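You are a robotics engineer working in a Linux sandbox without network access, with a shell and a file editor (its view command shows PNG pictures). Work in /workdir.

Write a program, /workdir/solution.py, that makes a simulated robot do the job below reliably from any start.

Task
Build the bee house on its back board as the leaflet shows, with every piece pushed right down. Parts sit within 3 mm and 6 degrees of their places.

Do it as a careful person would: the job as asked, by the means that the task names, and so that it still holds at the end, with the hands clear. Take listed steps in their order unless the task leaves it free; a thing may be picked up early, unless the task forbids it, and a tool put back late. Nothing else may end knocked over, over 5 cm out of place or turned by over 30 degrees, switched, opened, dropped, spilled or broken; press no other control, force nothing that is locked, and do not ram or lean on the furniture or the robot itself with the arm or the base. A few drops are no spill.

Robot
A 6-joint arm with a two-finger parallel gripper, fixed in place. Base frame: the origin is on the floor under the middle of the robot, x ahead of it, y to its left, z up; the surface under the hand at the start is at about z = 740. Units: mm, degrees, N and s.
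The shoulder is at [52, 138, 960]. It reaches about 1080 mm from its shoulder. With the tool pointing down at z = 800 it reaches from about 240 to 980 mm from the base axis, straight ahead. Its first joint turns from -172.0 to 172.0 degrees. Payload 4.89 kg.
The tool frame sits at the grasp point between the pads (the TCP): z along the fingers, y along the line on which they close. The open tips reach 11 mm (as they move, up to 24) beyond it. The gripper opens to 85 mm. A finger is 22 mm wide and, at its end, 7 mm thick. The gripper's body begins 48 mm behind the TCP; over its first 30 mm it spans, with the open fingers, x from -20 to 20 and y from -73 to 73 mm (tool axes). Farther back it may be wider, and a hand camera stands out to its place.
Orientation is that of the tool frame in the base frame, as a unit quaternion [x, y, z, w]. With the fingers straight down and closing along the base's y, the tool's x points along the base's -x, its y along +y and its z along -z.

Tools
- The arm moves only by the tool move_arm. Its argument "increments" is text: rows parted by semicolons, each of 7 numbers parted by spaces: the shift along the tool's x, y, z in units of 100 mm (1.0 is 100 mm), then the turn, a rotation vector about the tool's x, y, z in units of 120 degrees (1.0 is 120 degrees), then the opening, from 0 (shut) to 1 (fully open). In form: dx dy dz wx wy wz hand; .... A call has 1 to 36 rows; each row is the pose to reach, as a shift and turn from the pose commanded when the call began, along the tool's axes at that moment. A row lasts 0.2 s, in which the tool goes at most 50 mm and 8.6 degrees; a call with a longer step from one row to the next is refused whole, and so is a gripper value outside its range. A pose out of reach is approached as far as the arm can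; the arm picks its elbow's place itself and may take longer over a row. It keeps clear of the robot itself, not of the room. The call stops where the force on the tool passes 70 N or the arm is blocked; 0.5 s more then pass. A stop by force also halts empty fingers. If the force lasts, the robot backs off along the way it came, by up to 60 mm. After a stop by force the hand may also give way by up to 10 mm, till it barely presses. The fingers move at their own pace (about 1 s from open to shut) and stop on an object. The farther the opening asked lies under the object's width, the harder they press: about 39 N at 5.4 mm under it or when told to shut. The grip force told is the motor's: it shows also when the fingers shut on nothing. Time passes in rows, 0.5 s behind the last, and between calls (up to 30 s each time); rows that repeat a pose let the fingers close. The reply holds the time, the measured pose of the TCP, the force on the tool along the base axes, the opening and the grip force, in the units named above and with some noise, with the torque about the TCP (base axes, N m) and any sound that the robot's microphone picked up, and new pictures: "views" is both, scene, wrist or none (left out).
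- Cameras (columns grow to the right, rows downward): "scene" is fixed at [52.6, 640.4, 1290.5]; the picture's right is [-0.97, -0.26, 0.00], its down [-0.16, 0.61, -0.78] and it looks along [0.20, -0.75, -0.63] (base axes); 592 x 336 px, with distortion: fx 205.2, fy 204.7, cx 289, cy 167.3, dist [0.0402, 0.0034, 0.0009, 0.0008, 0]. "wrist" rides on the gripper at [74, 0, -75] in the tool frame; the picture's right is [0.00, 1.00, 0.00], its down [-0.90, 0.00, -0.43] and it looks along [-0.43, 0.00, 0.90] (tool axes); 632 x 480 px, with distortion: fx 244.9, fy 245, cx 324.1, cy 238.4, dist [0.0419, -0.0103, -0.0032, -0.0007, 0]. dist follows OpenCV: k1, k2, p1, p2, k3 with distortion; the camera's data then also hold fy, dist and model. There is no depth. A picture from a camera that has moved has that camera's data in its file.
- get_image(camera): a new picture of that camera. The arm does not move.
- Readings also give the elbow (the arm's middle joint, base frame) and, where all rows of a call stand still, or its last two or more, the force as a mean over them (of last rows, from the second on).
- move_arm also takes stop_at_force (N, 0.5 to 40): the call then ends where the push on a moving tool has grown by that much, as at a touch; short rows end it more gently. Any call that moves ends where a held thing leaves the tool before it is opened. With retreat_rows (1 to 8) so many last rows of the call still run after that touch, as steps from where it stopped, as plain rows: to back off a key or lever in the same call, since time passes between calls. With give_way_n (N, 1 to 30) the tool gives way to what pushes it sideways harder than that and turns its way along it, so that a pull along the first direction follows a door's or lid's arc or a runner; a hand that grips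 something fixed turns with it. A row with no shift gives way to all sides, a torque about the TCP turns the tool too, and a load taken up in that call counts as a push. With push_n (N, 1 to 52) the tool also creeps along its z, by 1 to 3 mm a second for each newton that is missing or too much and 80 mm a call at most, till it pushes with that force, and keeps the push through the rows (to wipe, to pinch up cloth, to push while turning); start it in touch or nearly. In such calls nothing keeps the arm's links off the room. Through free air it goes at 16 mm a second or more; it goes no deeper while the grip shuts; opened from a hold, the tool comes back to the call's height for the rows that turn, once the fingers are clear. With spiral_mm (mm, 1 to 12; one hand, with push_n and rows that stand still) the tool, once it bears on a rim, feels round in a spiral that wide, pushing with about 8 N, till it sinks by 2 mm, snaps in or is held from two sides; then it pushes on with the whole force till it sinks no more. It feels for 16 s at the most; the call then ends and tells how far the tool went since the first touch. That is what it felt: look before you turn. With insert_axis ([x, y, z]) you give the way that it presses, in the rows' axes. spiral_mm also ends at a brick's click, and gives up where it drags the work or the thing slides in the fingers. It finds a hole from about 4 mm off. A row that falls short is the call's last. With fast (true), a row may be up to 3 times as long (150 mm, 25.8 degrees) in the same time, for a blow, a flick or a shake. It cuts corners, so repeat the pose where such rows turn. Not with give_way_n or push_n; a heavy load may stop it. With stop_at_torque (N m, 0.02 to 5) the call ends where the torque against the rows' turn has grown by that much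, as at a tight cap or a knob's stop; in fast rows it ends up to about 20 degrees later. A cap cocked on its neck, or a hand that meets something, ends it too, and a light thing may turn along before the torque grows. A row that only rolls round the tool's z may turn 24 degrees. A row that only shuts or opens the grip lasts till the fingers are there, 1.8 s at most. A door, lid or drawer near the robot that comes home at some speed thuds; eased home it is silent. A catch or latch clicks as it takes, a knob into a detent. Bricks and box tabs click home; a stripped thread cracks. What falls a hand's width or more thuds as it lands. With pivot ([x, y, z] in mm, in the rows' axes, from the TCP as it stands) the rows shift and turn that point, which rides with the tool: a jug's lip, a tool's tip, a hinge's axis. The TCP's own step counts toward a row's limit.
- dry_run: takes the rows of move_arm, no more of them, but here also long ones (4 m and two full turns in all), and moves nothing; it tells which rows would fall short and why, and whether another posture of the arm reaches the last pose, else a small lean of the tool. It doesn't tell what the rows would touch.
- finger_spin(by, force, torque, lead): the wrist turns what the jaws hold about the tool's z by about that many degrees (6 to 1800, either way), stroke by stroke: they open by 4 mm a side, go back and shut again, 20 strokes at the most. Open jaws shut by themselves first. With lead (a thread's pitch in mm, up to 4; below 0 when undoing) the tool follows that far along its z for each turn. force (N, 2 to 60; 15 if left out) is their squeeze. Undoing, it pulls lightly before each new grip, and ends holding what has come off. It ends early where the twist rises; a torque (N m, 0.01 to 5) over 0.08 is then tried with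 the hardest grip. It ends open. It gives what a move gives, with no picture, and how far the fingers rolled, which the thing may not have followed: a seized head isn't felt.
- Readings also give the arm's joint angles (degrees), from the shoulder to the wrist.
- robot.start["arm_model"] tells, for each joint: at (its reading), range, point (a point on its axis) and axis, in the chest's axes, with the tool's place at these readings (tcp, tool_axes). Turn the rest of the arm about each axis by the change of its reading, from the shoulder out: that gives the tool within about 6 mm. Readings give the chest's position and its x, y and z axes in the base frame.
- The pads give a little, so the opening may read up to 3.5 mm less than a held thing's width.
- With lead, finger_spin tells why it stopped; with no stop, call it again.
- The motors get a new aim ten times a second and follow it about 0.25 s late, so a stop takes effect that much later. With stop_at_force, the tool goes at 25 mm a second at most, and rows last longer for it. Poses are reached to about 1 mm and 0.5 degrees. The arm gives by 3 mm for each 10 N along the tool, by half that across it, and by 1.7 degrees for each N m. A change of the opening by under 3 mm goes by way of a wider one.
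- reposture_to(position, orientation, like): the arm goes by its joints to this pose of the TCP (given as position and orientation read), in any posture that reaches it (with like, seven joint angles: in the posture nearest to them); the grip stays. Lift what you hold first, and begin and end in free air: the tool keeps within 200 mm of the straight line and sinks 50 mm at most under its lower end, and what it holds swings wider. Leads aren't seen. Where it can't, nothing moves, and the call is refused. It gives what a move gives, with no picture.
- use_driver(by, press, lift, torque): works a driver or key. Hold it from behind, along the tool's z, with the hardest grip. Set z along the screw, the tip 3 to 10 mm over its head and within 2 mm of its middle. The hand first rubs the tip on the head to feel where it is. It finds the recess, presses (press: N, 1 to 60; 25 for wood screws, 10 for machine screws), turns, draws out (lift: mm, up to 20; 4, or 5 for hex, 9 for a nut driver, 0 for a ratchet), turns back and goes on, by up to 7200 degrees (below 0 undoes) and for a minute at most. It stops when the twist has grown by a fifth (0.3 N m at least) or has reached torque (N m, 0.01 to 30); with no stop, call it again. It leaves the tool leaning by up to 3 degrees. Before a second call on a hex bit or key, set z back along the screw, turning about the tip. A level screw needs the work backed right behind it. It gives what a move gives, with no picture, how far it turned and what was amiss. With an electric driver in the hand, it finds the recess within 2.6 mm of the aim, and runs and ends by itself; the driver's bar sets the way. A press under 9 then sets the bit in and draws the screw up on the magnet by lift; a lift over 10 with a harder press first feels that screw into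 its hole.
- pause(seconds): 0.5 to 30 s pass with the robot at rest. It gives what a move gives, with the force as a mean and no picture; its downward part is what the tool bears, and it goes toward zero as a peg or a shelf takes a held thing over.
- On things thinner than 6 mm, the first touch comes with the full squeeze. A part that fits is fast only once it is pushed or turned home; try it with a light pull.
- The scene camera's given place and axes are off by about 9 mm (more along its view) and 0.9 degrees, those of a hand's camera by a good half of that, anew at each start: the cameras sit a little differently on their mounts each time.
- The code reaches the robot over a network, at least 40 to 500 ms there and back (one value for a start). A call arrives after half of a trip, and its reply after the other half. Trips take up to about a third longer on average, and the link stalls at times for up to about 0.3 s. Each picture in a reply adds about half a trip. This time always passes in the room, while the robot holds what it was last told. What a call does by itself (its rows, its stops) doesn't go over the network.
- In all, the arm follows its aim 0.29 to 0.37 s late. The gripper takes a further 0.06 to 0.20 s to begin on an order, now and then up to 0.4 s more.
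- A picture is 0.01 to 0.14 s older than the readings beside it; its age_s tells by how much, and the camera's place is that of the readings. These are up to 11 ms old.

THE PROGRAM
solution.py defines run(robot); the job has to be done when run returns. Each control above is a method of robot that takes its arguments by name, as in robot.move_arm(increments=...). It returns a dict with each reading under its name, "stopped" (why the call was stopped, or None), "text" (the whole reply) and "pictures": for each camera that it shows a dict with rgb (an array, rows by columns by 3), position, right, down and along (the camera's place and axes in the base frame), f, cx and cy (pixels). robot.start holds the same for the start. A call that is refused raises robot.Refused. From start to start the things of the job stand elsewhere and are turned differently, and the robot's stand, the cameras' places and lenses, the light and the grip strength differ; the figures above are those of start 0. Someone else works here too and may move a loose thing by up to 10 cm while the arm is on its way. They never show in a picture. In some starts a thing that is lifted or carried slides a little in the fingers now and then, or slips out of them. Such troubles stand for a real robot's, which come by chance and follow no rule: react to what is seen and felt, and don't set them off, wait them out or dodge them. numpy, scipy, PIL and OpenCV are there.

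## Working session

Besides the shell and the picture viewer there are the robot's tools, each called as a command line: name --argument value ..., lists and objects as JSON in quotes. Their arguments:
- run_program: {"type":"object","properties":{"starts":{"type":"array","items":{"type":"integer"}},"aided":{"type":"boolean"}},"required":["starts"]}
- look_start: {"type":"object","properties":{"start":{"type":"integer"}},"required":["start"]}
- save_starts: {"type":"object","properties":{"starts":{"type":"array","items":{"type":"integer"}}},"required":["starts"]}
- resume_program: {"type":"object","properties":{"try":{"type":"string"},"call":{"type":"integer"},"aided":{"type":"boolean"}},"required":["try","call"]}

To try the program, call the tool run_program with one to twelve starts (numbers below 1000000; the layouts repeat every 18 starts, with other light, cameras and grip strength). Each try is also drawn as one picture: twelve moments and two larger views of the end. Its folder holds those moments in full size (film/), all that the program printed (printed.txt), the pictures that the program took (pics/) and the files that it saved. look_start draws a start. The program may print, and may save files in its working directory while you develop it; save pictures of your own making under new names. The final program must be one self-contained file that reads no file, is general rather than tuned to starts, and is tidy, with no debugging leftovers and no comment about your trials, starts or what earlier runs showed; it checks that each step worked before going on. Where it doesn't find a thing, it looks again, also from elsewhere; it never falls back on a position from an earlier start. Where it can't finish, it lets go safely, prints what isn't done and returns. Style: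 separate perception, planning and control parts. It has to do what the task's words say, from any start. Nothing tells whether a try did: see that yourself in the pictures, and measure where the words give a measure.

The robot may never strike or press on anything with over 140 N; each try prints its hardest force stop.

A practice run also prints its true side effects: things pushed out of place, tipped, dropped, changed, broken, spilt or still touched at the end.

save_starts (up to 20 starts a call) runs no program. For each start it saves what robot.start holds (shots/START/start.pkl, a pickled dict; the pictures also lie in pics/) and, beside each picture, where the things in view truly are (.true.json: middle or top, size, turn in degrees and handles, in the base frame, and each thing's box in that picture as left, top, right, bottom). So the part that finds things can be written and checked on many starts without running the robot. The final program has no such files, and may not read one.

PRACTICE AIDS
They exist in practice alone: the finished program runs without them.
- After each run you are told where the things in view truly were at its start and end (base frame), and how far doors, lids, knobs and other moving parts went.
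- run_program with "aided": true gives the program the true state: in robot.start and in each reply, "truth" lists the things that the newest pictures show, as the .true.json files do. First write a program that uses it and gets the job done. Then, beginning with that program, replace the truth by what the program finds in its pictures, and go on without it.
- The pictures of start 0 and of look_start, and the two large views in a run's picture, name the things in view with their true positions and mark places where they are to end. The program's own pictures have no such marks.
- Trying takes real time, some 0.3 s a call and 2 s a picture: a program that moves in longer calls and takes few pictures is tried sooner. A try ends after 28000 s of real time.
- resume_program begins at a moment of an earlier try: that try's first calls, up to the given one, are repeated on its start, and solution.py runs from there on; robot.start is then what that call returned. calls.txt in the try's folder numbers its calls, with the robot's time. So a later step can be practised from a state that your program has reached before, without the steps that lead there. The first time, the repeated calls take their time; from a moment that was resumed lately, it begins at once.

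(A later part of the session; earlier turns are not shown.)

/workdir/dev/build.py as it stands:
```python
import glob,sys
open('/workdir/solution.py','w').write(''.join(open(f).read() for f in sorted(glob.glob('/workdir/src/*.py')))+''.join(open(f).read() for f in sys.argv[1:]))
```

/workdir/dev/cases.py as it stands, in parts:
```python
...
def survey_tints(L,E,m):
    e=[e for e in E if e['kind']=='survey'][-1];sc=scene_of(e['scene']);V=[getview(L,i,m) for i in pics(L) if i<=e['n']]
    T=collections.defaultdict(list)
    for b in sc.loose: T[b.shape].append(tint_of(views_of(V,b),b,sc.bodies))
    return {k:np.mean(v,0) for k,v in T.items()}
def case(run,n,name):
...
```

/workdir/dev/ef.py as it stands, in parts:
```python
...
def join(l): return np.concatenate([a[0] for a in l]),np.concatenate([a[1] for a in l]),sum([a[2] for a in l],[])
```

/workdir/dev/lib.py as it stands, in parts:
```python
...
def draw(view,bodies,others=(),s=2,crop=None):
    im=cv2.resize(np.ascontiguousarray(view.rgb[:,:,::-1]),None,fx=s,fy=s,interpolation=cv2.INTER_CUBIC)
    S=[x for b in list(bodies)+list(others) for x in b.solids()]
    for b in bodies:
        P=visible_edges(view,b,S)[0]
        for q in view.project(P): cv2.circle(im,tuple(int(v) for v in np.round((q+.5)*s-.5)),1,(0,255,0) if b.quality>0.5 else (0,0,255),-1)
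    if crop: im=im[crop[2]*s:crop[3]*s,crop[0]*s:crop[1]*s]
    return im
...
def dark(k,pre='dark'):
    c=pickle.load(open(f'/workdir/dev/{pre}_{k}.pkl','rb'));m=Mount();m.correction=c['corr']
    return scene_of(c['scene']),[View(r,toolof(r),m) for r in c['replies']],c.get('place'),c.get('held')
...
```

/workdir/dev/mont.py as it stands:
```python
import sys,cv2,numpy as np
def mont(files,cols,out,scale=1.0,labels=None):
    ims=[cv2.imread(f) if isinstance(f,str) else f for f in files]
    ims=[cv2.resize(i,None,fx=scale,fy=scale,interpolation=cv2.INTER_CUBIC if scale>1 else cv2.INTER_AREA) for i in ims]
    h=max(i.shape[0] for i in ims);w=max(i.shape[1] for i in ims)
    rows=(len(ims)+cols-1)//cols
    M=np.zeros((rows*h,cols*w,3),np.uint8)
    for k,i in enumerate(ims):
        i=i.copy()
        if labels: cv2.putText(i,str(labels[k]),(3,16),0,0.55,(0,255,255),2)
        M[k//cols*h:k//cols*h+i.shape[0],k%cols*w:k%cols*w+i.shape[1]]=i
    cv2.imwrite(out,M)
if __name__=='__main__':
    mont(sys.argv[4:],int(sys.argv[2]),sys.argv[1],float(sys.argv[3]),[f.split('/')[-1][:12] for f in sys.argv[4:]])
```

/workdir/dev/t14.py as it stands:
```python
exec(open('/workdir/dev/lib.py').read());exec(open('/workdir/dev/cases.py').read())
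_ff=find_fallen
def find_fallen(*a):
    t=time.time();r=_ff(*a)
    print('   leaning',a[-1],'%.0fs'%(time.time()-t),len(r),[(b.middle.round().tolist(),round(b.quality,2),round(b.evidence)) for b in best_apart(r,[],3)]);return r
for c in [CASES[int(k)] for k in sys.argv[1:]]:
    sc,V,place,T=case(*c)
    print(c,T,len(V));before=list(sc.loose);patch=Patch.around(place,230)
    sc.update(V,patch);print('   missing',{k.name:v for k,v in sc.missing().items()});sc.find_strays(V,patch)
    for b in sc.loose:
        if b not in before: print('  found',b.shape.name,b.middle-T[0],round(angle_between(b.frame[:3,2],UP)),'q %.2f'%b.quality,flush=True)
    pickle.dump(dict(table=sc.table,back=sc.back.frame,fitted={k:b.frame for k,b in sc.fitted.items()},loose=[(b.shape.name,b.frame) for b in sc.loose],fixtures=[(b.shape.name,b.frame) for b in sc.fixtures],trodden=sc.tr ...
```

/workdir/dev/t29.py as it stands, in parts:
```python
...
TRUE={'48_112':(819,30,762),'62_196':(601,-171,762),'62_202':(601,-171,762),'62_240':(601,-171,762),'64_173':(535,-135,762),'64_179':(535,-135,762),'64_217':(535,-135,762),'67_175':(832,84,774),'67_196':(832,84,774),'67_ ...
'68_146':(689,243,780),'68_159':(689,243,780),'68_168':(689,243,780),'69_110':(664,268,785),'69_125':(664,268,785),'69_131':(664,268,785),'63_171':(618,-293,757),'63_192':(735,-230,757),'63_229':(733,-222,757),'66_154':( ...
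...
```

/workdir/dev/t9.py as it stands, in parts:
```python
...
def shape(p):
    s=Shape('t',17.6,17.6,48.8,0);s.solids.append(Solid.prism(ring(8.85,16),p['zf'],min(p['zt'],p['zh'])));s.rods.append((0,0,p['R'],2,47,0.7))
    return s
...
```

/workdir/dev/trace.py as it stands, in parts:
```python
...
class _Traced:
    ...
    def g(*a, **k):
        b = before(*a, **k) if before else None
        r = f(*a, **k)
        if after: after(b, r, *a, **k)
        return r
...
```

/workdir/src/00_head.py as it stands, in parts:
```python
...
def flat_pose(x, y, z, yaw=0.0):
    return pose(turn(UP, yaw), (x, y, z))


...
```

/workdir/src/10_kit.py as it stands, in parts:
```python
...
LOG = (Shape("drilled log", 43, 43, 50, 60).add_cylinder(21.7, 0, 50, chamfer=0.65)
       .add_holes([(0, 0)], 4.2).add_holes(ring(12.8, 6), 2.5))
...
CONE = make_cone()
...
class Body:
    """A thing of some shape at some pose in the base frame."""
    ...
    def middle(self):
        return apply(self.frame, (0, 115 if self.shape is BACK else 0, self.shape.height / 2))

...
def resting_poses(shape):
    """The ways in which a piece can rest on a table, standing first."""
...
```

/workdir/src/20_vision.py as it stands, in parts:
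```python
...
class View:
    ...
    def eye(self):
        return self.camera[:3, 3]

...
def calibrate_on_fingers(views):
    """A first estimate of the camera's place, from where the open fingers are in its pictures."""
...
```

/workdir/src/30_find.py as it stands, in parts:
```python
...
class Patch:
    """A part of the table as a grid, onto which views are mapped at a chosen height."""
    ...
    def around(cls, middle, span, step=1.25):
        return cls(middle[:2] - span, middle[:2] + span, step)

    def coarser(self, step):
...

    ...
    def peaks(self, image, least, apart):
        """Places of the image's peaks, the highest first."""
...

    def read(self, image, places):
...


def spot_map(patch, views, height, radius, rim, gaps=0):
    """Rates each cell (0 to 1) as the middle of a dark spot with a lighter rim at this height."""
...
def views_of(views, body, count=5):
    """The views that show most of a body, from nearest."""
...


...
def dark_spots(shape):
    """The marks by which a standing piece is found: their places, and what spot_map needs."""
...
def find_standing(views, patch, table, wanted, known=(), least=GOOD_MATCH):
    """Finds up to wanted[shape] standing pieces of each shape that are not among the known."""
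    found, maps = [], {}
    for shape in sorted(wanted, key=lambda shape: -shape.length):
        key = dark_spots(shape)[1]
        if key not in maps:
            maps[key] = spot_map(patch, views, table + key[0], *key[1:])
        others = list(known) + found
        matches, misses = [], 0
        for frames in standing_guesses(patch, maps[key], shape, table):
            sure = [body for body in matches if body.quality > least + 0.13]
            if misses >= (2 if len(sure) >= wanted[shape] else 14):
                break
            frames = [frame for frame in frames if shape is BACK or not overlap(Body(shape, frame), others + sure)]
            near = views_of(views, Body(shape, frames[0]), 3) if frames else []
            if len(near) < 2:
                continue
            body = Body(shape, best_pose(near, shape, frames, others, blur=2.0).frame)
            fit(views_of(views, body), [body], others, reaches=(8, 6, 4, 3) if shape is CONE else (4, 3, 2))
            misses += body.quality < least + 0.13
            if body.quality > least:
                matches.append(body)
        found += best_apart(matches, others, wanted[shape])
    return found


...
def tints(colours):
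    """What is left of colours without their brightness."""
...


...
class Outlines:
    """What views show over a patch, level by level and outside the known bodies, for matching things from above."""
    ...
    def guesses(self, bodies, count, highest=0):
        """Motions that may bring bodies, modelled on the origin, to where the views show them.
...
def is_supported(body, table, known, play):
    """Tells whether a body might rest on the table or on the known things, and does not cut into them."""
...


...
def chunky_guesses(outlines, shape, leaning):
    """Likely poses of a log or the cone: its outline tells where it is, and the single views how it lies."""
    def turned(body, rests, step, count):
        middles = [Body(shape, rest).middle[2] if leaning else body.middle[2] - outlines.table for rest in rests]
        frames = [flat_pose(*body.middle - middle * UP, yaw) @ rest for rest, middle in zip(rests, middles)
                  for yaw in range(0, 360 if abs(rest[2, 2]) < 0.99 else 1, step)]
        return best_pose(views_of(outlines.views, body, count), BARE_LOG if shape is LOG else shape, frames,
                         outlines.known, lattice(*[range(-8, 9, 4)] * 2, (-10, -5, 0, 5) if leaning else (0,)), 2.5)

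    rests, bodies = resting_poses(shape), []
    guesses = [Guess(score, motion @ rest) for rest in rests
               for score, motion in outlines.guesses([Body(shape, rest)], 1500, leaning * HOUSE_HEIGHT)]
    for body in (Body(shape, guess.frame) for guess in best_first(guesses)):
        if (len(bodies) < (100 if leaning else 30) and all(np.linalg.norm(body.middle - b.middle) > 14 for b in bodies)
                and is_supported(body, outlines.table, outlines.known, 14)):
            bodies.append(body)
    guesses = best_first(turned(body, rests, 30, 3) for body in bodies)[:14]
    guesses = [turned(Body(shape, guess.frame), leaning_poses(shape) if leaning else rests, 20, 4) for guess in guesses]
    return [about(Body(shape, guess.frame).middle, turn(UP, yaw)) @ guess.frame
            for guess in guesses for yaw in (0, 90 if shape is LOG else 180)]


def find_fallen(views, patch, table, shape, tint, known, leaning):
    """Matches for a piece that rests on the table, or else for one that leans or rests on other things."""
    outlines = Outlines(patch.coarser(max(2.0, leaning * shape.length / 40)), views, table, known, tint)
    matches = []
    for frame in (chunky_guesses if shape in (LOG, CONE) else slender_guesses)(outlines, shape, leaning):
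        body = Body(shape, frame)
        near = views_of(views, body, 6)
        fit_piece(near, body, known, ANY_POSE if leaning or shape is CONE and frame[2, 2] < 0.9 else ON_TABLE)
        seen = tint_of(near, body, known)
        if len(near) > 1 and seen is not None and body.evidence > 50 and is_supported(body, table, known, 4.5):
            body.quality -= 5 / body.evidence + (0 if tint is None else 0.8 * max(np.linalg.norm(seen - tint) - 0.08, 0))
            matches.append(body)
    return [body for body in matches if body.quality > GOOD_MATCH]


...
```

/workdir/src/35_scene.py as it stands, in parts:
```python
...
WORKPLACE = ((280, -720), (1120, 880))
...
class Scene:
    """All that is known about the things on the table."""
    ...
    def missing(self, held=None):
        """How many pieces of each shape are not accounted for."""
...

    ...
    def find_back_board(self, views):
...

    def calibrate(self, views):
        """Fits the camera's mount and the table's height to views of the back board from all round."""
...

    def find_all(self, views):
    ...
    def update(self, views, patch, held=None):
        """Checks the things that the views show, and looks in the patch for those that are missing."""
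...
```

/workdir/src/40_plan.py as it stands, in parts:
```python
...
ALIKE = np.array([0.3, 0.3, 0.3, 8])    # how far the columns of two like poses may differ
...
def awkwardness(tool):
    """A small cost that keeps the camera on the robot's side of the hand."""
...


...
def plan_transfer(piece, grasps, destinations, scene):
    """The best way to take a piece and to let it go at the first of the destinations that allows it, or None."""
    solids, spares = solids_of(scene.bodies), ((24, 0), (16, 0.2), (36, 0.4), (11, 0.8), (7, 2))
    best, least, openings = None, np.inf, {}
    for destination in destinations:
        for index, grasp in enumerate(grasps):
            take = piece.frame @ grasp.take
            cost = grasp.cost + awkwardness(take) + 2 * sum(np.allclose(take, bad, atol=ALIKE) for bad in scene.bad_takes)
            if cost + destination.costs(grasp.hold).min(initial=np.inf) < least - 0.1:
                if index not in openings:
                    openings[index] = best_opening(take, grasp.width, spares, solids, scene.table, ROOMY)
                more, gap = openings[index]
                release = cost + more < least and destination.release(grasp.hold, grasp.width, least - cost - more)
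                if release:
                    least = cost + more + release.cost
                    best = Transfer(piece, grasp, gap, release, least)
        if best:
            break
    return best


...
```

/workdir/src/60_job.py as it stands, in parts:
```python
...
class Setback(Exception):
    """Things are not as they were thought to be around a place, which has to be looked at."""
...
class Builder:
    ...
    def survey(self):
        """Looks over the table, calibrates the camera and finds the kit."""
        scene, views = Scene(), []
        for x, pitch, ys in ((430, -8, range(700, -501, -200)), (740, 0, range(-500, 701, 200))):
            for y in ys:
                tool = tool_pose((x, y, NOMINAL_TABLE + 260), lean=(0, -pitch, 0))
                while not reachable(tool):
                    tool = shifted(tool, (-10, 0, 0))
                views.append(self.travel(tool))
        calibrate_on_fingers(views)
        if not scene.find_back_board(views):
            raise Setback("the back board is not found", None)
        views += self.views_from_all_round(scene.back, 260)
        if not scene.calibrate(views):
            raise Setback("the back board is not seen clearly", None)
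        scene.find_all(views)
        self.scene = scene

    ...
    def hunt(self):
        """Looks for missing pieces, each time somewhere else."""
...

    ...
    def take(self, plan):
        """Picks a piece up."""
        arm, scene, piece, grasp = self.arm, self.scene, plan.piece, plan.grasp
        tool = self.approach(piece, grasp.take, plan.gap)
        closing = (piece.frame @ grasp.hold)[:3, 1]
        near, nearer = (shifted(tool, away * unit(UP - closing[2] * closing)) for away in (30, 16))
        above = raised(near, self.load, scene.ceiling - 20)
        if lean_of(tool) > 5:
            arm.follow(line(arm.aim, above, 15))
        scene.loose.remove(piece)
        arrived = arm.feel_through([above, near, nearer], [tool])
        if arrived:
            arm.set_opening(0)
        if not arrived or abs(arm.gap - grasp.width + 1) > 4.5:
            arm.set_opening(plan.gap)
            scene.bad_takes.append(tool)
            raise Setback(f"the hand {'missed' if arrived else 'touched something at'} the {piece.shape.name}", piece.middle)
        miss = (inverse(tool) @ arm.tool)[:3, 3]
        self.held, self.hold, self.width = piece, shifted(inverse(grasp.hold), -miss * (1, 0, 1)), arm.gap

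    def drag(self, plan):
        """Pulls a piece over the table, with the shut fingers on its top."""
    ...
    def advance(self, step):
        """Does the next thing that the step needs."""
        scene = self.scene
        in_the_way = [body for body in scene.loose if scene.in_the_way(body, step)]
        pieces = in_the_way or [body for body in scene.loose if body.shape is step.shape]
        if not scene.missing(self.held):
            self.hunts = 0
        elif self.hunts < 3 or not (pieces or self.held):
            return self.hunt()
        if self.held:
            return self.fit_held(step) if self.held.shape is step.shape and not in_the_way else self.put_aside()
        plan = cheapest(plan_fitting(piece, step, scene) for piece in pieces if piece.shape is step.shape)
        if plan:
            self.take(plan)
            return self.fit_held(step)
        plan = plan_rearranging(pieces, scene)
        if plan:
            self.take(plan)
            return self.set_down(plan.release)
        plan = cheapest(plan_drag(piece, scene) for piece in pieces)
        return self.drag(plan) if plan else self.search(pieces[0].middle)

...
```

```bash
cd /workdir && python3 - <<'EOF'
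p='src/30_find.py';s=open(p).read()
s=s.replace('''            body.quality -= 5 / body.evidence + (0 if tint is None else 0.8 * max(np.linalg.norm(seen - tint) - 0.08, 0))
''','''            off_colour = 0 if tint is None else max(np.linalg.norm(seen - tint) - 0.08, 0)
            body.quality -= 5 / body.evidence + 0.8 * off_colour
''')
open(p,'w').write(s)
p='src/40_plan.py';s=open(p).read()
s=s.replace('''            cost = grasp.cost + awkwardness(take) + 2 * sum(np.allclose(take, bad, atol=ALIKE) for bad in scene.bad_takes)
''','''            failures = sum(np.all(np.abs(take - bad) < ALIKE) for bad in scene.bad_takes)
            cost = grasp.cost + awkwardness(take) + 2 * failures
''')
open(p,'w').write(s)
p='src/60_job.py';s=open(p).read()
s=s.replace('''            raise Setback(f"the hand {'missed' if arrived else 'touched something at'} the {piece.shape.name}", piece.middle)
''','''            raise Setback(f"the hand did not get hold of the {piece.shape.name}", piece.middle)
''')
open(p,'w').write(s)
EOF
cat dev/t2.py | head -30; cat dev/t21.py | head -20
sed -i "s/^    return {k:np.mean(v,0) for k,v in T.items()}/    return {k:np.mean(v,0) for k,v in T.items() if k is not LOG}/" dev/cases.py
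python3 dev/t14.py 0 1 2 > /tmp/a.txt & python3 dev/t14.py 3 4 5 > /tmp/b.txt; python3 dev/t29.py 69_110 >> /tmp/b.txt; wait; cat /tmp/a.txt /tmp/b.txt
```

```text
exec(open('dev/lib.py').read())
ims=[]
for s in map(int,sys.argv[1:]):
    L,V,m=load(f'runs/005_start{s}')
    t=time.time();calibrate_on_fingers(V[:14]);sc=Scene()
    t0=time.time();sc.find_back_board(V[:14]);t1=time.time()
    ok=sc.calibrate(V);t2=time.time();sc.find_all(V);t3=time.time()
    print(s,ok,m.correction[:3,3],sc.table,{k.name:n for k,n in sc.missing().items()},'t',round(t0-t),round(t1-t0),round(t2-t1),round(t3-t2),[(b.shape.name,b.frame[:3,3],round(yaw_of(b.frame))) for b in sc.fixtures])
    print('  ',' '.join(f'{b.shape.name[:5]}:{b.quality:.2f}' for b in sc.bodies))
    for T in truth_bodies(L[0]['truth']):
        d=min([np.linalg.norm(b.middle-T.middle) for b in sc.bodies if b.shape is T.shape]+[99])
        if d>1.5: print('   MISS',T.shape.name,T.middle,d)
    for b in sc.fixtures: b.quality=1
    ims.append(draw(V[14],sc.bodies,s=1))
    pickle.dump((m.correction,[(b.shape.name,b.frame) for b in sc.bodies]),open(f'dev/world{s}.pkl','wb'))
mont(ims,3,f'dev/a{sys.argv[1]}.png')
exec(open('/workdir/dev/lib.py').read())
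def desc(p):
    if not p: return None
    t=p.piece.frame@p.grasp.take
    return f"{p.piece.shape.name} w{p.grasp.width:.0f} c{p.cost:.1f} o{p.gap-p.grasp.width:.0f} lean{lean_of(t):.0f} tip{np.linalg.norm(rotation_vector((inverse(p.grasp.hold)@p.grasp.take)[:3,:3])):.0f} -> {p.release.goal[:3,3].round()} turns {turns_needed(p.piece.shape,p.release.goal)} putlean {lean_of(p.release.goal@p.grasp.hold):.0f}"
def solve(sc,step,verbose=True):
    out=[]
    for k in range(7):
        pieces=[b for b in sc.loose if sc.in_the_way(b,step)] or [b for b in sc.loose if b.shape is step.shape]
        p=cheapest(plan_fitting(b,step,sc) for b in pieces if b.shape is step.shape)
        if p: out.append('FIT '+desc(p));return True,out
        p=plan_rearranging(pieces,sc,[np.zeros(2)])
        out.append(desc(p))
        if not p:
            t=time.time();p=plan_drag(pieces[0],sc);out[-1]=p and f'DRAG {p.shift} {p.cost:.1f} lean {lean_of(p.piece.frame@p.touch):.0f} {time.time()-t:.0f}s'
            if not p: return False,out
            p.piece.frame=shifted(p.piece.frame,p.shift);continue
        p.piece.frame=p.release.goal
    return False,out
if __name__=='__main__':
('010_start43', 86, 'tube') ([673.0, 310.0, 794.0], 90, -138.0) 6
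   missing {'bamboo tube': 2}
   leaning False 5s 0 []
   leaning True 39s 1 [([673.0, 311.0, 796.0], np.float64(0.73), 134)]
  found bamboo tube [0.15 0.8  1.88] 92 q 0.73
('010_start39', 227, 'ridge') ([668.0, 260.0, 781.0], 76, 98.0) 6
   missing {'ridge post': 1}
   leaning False 3s 0 []
   leaning True 53s 6 [([669.0, 261.0, 782.0], np.float64(0.85), 178)]
  found ridge post [0.54 0.72 0.52] 75 q 0.85
('010_start42', 27, 'block') ([664.0, -133.0, 783.0], 12, -95.0) 6
   missing {'nesting block': 1}
   leaning False 12s 0 []
   leaning True 165s 50 [([664.0, -132.0, 784.0], np.float64(0.89), 1707)]
  found nesting block [-0.11  0.89  0.71] 12 q 0.89
('011_start49', 236, 'floor') ([655.0, 381.0, 768.0], 30, -179.0) 6
   missing {'floor board': 1}
   leaning False 7s 4 [([533.0, 324.0, 748.0], np.float64(0.64), 140), ([533.0, 451.0, 748.0], np.float64(0.63), 143)]
   leaning True 56s 5 [([654.0, 379.0, 768.0], np.float64(0.88), 474), ([654.0, 387.0, 785.0], np.float64(0.63), 311), ([533.0, 545.0, 745.0], np.float64(0.69), 124)]
  found floor board [-0.8  -1.98 -0.22] 30 q 0.88
('011_start48', 112, 'log') ([818.6, 30.3, 762.3], 90, 0) 6
   missing {'drilled log': 1}
   leaning False 24s 1 [([819.0, 30.0, 762.0], np.float64(0.86), 346)]
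  found drilled log [ 0.14 -0.52 -0.51] 90 q 0.86
('011_start50', 178, 'ridge') ([840.0, 454.0, 748.0], 90, 172.0) 6
   missing {'ridge post': 1}
   leaning False 3s 1 [([841.0, 454.0, 748.0], np.float64(0.86), 114)]
  found ridge post [0.69 0.02 0.35] 90 q 0.86
   leaning False 26s 5 [([466.0, 120.0, 762.0], 90, 0.51, 75), ([466.0, 72.0, 762.0], 90, 0.5, 62), ([466.0, 163.0, 762.0], 90, 0.47, 86)]
   leaning True 97s 4 [([664.0, 268.0, 781.0], 91, 0.78, 351)]
69_110 126s missing {} [('drilled log', [664.0, 268.0, 781.0], 91, np.float64(0.78), 351)] (664, 268, 785)
```

```bash
cd /workdir && python3 - <<'EOF'
p='src/60_job.py';s=open(p).read()
s=s.replace('''        if not scene.missing(self.held):
            self.hunts = 0
        elif self.hunts < 3 or not (pieces or self.held):
            return self.hunt()
''','''        if scene.missing(self.held) and (self.hunts < 3 or not (pieces or self.held)):
            return self.hunt()
''').replace('''(1, 0, 1)), arm.gap
''','''(1, 0, 1)), arm.gap
        self.hunts = 0
''')
open(p,'w').write(s)
EOF
sed -i 's/plan_rearranging(pieces,sc,\[np.zeros(2)\])/plan_rearranging(pieces,sc)/' dev/t21.py dev/t22.py
cat > dev/t32.py <<'EOF'
exec(open('/workdir/dev/lib.py').read())
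for k in sys.argv[1:]:
    ref,V,_,_=dark(k,'sv');V=V[:20];V[0].mount.correction=np.eye(4)
    t=time.time();calibrate_on_fingers(V[:14]);sc=Scene();sc.find_back_board(V[:14]);ok=sc.calibrate(V);sc.find_all(V)
    print(k,ok,'%.0fs'%(time.time()-t),{s.name:n for s,n in sc.missing().items()},{s.name:n for s,n in ref.missing().items()},' '.join(f'{b.shape.name[:5]}:{b.quality:.2f}' for b in sc.bodies if b.shape in (LOG,CONE) or b.quality<0.8),
      max(min([np.linalg.norm(b.middle-T.middle) for b in sc.bodies if b.shape is T.shape]+[99]) for T in ref.bodies).round(1),flush=True)
EOF
python3 dev/t32.py 47 48 57 59 62 > /tmp/a.txt & python3 dev/t32.py 63 64 66 67 68 69 > /tmp/b.txt; wait; cat /tmp/a.txt /tmp/b.txt
```

```text
47 True 72s {'pine cone': 1} {'pine cone': 1} drill:0.97 drill:0.99 leafl:0.00 0.2
48 True 54s {} {} drill:0.92 drill:0.99 pine :0.85 leafl:0.00 0.1
57 True 63s {} {} drill:0.96 drill:0.90 pine :0.88 leafl:0.00 0.1
59 True 54s {'drilled log': 1} {'drilled log': 1} drill:0.92 pine :0.84 leafl:0.00 0.6
62 True 48s {} {} drill:0.99 drill:0.98 pine :0.86 tube :0.72 leafl:0.00 0.1
63 True 47s {} {} drill:1.00 drill:0.99 pine :0.85 leafl:0.00 0.2
64 True 61s {} {} drill:0.99 drill:1.00 pine :0.84 leafl:0.00 2.1
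66 True 61s {} {} drill:0.99 drill:0.99 pine :0.84 leafl:0.00 0.1
67 True 51s {} {} drill:0.97 drill:0.97 pine :0.88 bambo:0.79 leafl:0.00 0.1
68 True 58s {} {} drill:0.98 drill:0.99 pine :0.86 ridge:0.73 leafl:0.00 0.1
69 True 45s {} {} drill:0.97 drill:0.96 pine :0.86 leafl:0.00 0.2
```

```bash
cd /workdir && (/usr/bin/time -f %MKB python3 dev/t29.py 47_122 59_115 67_202 > /tmp/a.txt 2>&1 & python3 dev/t29.py 62_202 64_179 > /tmp/b.txt; wait); cat /tmp/a.txt /tmp/b.txt; python3 - <<'EOF'
exec(open('/workdir/dev/lib.py').read())
ims=[]
for k,p in (('47',(383,-25,766)),('59',None)):
    sc,V,_,_=dark(k,'sv');V=V[:20]
    if p is None:
        s2,V2,_,_=dark('59_115');s2.update(V2,Patch(*WORKPLACE));p=s2.loose[-1].middle
    b=Body(CONE if k=='47' else LOG,flat_pose(p[0],p[1],sc.table));near=views_of(V,b,4);print(p,len(near))
    patch=Patch.around(np.array(p,float),100);key=dark_spots(b.shape)[1];M=spot_map(patch,V,sc.table+key[0],*key[1:]);print(patch.read(M,[p]),M.max())
    for v in near: ims.append(draw(v,[b],s=1))
mont(ims,4,'dev/a.png',0.75)
EOF
```

```text
bash: line 184: /usr/bin/time: No such file or directory
   leaning False 32s 0 []
62_202 39s missing {'drilled log': 1} [] (601, -171, 762)
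   leaning False 53s 1 [([536.0, -134.0, 762.0], 90, 0.95, 444)]
64_179 60s missing {} [('drilled log', [536.0, -134.0, 762.0], 90, np.float64(0.95), 444)] (535, -135, 762)
(383, -25, 766) 4
[0.72] 0.75570685
[569.36  21.22 765.02] 4
[0.] 0.7553108
```

View /workdir/dev/a.png

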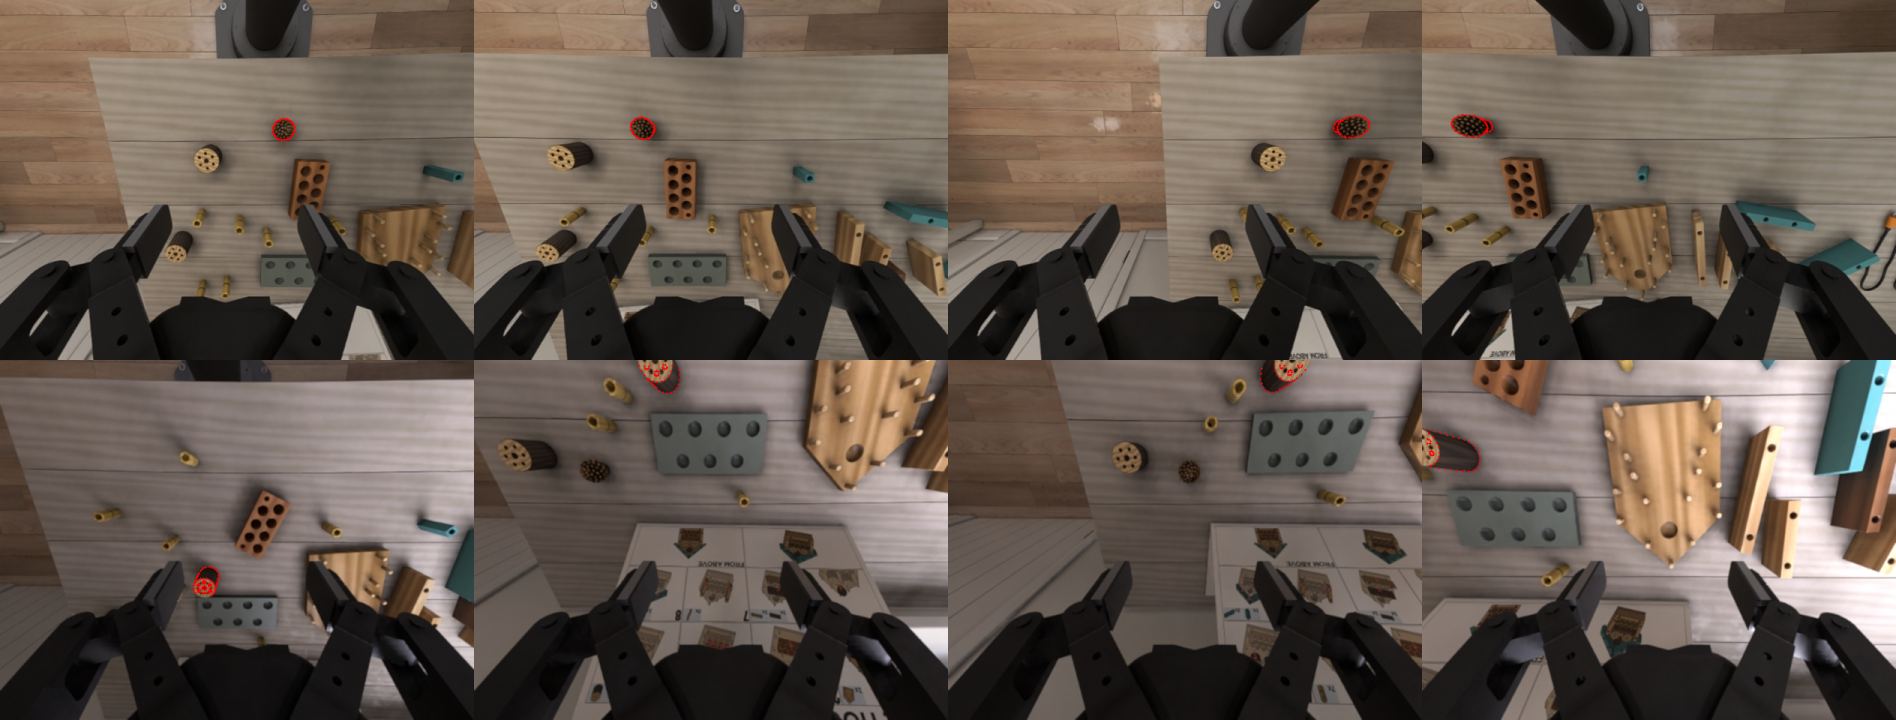

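```bash
cd /workdir && cat > dev/t31.py <<'EOF'
NOMAIN=1
exec(open('/workdir/dev/t29.py').read())
TRUE['47_122']=(383,-25,766);TRUE['59_115']=(569,21,765)
for k in sys.argv[1:]:
    sc,V,place,held=dark(k)
    patch=Patch(*WORKPLACE) if place is None else Patch.around(place,230)
    shape=LOG if LOG in sc.missing(held and Body(LOG,np.eye(4))) else CONE
    known=sc.bodies
    o=Outlines(patch.coarser(2.0),V,sc.table,sc.bodies,sc.tints.get(shape))
    t=time.time()
    G=sorted([(score,Body(shape,m@rest)) for rest in resting_poses(shape) for score,m in o.guesses([Body(shape,rest)],1500,0)],key=lambda g:-g[0])
    C=[];S=[]
    for s,b in G:
        if len(C)>=200: break
        if any(np.linalg.norm(b.middle-c.middle)<14 for c in C) or not is_supported(b,sc.table,known,14): continue
        C.append(b);S.append(s)
    print(k,time.time()-t,[(i,int(S[i])) for i,b in enumerate(C) if np.linalg.norm(b.middle-TRUE[k])<20],[(b.middle[:2].round().tolist(),int(s)) for b,s in zip(C[:40:3],S[::3])],flush=True)
sc,V,_,_=dark('47','sv');V=V[:20];patch=Patch(*WORKPLACE);key=dark_spots(CONE)[1];M=spot_map(patch,V,sc.table+key[0],*key[1:]);P=patch.peaks(M,0.12,9)[:60]
print([(p.round().tolist(),round(float(patch.read(M,[p])[0]),2)) for p in P])
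EOF
python3 dev/t31.py 62_202 64_179 47_122 59_115
```

```text
62_202 22.023517608642578 [(51, 1214), (89, 1061)] [([344.0, 166.0], 1607), ([344.0, 180.0], 1601), ([344.0, 302.0], 1544), ([344.0, 338.0], 1488), ([344.0, 24.0], 1467), ([344.0, 44.0], 1455), ([344.0, 276.0], 1442), ([344.0, 744.0], 1424), ([344.0, -286.0], 1406), ([344.0, 766.0], 1393), ([344.0, 368.0], 1369), ([344.0, -266.0], 1343), ([342.0, -214.0], 1322), ([344.0, 414.0], 1306)]
64_179 22.329741716384888 [(6, 1270), (72, 1028), (109, 962)] [([558.0, 744.0], 1457), ([982.0, -560.0], 1295), ([536.0, -134.0], 1270), ([646.0, 428.0], 1241), ([544.0, 416.0], 1197), ([906.0, -572.0], 1180), ([346.0, -576.0], 1172), ([892.0, -566.0], 1164), ([826.0, 308.0], 1155), ([986.0, 162.0], 1138), ([672.0, 428.0], 1132), ([996.0, 144.0], 1123), ([582.0, 778.0], 1114), ([650.0, 474.0], 1106)]
47_122 11.03997254371643 [(0, 1863), (7, 1187), (37, 930)] [([384.0, -24.0], 1863), ([460.0, 262.0], 1255), ([698.0, 244.0], 1205), ([1014.0, 118.0], 1120), ([738.0, 854.0], 1091), ([948.0, 100.0], 1058), ([992.0, -130.0], 1042), ([738.0, 792.0], 1019), ([700.0, 430.0], 983), ([682.0, -36.0], 972), ([610.0, 794.0], 966), ([608.0, 830.0], 956), ([568.0, 776.0], 937), ([740.0, 238.0], 926)]
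59_115 25.488182067871094 [(0, 2154), (33, 1125), (71, 1043)] [([570.0, 22.0], 2154), ([1068.0, -586.0], 1301), ([636.0, 648.0], 1224), ([328.0, 380.0], 1214), ([334.0, 142.0], 1209), ([514.0, 816.0], 1181), ([528.0, 560.0], 1175), ([612.0, 514.0], 1169), ([732.0, 64.0], 1161), ([986.0, 28.0], 1143), ([332.0, -248.0], 1132), ([572.0, 38.0], 1125), ([988.0, -686.0], 1119), ([340.0, -666.0], 1115)]
[([660.0, 884.0], 0.76), ([542.0, 16.0], 0.76), ([650.0, 884.0], 0.75), ([638.0, 882.0], 0.75), ([642.0, 882.0], 0.75), ([599.0, 884.0], 0.74), ([608.0, 882.0], 0.73), ([514.0, 19.0], 0.71), ([734.0, 862.0], 0.71), ([620.0, 884.0], 0.71), ([721.0, 825.0], 0.71), ([682.0, 824.0], 0.71), ([699.0, 825.0], 0.7), ([692.0, 825.0], 0.7), ([746.0, 860.0], 0.7), ([709.0, 825.0], 0.7), ([725.0, 862.0], 0.7), ([734.0, 825.0], 0.7), ([742.0, 826.0], 0.68), ([745.0, 789.0], 0.67), ([382.0, -24.0], 0.67), ([698.0, 882.0], 0.67), ([376.0, -32.0], 0.66), ([754.0, 832.0], 0.66), ([632.0, 841.0], 0.66), ([599.0, 842.0], 0.65), ([968.0, 46.0], 0.65), ([838.0, -101.0], 0.64), ([598.0, 806.0], 0.64), ([656.0, 839.0], 0.64), ([644.0, 840.0], 0.64), ([842.0, -98.0], 0.64), ([708.0, 244.0], 0.64), ([968.0, 38.0], 0.64), ([620.0, 841.0], 0.64), ([411.0, -154.0], 0.63), ([546.0, 75.0], 0.63), ([455.0, 19.0], 0.62), ([682.0, 108.0], 0.61), ([734.0, 869.0], 0.61), ([535.0, 78.0], 0.61), ([645.0, -235.0], 0.6), ([561.0, 581.0], 0.6), ([471.0, 264.0], 0.6), ([726.0, 85.0], 0.59), ([684.0, 478.0], 0.59), ([960.0, 11.0], 0.58), ([646.0, -222.0], 0.58), ([410.0, -168.0], 0.58), ([490.0, 18.0], 0.58), ([468.0, 49.0], 0.58), ([631.0, 685.0], 0.58), ([682.0, 64.0], 0.58), ([630.0, 702.0], 0.57), ([628.0, 708.0], 0.57), ([629.0, 698.0], 0.57), ([370.0, -28.0], 0.57), ([785.0, 501.0], 0.56), ([472.0, 44.0], 0.56), ([966.0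, 20.0], 0.56)]
```

```bash
cd /workdir && python3 - <<'EOF'
p='src/30_find.py';s=open(p).read()
s=s.replace("if misses >= (2 if len(sure) >= wanted[shape] else 14):","if misses >= (2 if len(sure) >= wanted[shape] else 30):")
s=s.replace('''        if (len(bodies) < (100 if leaning else 30) and all(np.linalg.norm(body.middle - b.middle) > 14 for b in bodies)
''','''        if (len(bodies) < 100 and all(np.linalg.norm(body.middle - other.middle) > 14 for other in bodies)
''')
open(p,'w').write(s)
p='src/60_job.py';s=open(p).read()
s=s.replace('''        for x, pitch, ys in ((430, -8, range(700, -501, -200)), (740, 0, range(-500, 701, 200))):
            for y in ys:
''','''        for x, pitch, way in ((430, -8, -1), (590, 0, 1), (750, 0, -1)):
            for y in range(-500, 701, 200)[::way]:
''')
open(p,'w').write(s)
EOF
python3 dev/t29.py 47_122 62_202 > /tmp/a.txt 2>&1 & python3 dev/t32.py 47 > /tmp/b.txt;  python3 dev/t29.py 67_202 >> /tmp/b.txt; wait; cat /tmp/a.txt /tmp/b.txt; sed -n 20,60p dev/t21.py
```

```text
   leaning False 30s 6 [([383.0, -25.0, 766.0], 0, 0.84, 161)]
47_122 35s missing {} [('pine cone', [383.0, -25.0, 766.0], 0, np.float64(0.84), 161)] (0, 0, 0)
   leaning False 54s 2 [([601.0, -171.0, 762.0], 90, 0.96, 522)]
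62_202 60s missing {} [('drilled log', [601.0, -171.0, 762.0], 90, np.float64(0.96), 522)] (601, -171, 762)
47 True 44s {} {'pine cone': 1} drill:0.97 drill:0.99 pine :0.85 leafl:0.00 0.2
   leaning False 51s 0 []
67_202 57s missing {'drilled log': 1} [] (832, 84, 774)
if __name__=='__main__':
    S=[(f,scene_of(pickle.load(open(f,'rb')))) for f in sorted(glob.glob('dev/case_*.pkl'))]
    E=events('runs/011_start52');S.append(('52',scene_of([e for e in E if e['kind']=='advance' and e['n']>=140][0]['scene'])))
    S=S[-1:]+[(f,scene_of(pickle.load(open(f,'rb'))[1])) for f in sorted(glob.glob('dev/fail_*.pkl'))]
    for f,sc in S:
        step=next(s for s in STEPS if s.name not in sc.fitted)
        if step.shape in(LOG,TUBE):
            sc.loose=[b for b in sc.loose if b.shape is not step.shape or b.frame[2,2]<0.9]
        t=time.time();print(f,step.name,[(b.middle.round(),b.frame[2,:3]) for b in sc.loose if b.shape is step.shape]);print('   ',solve(sc,step),round(time.time()-t),flush=True)
```

```bash
cd /workdir && python3 dev/build.py dev/trace.py dev/drop.py && python3 -c "import solution"
```

```text
(no output)
```

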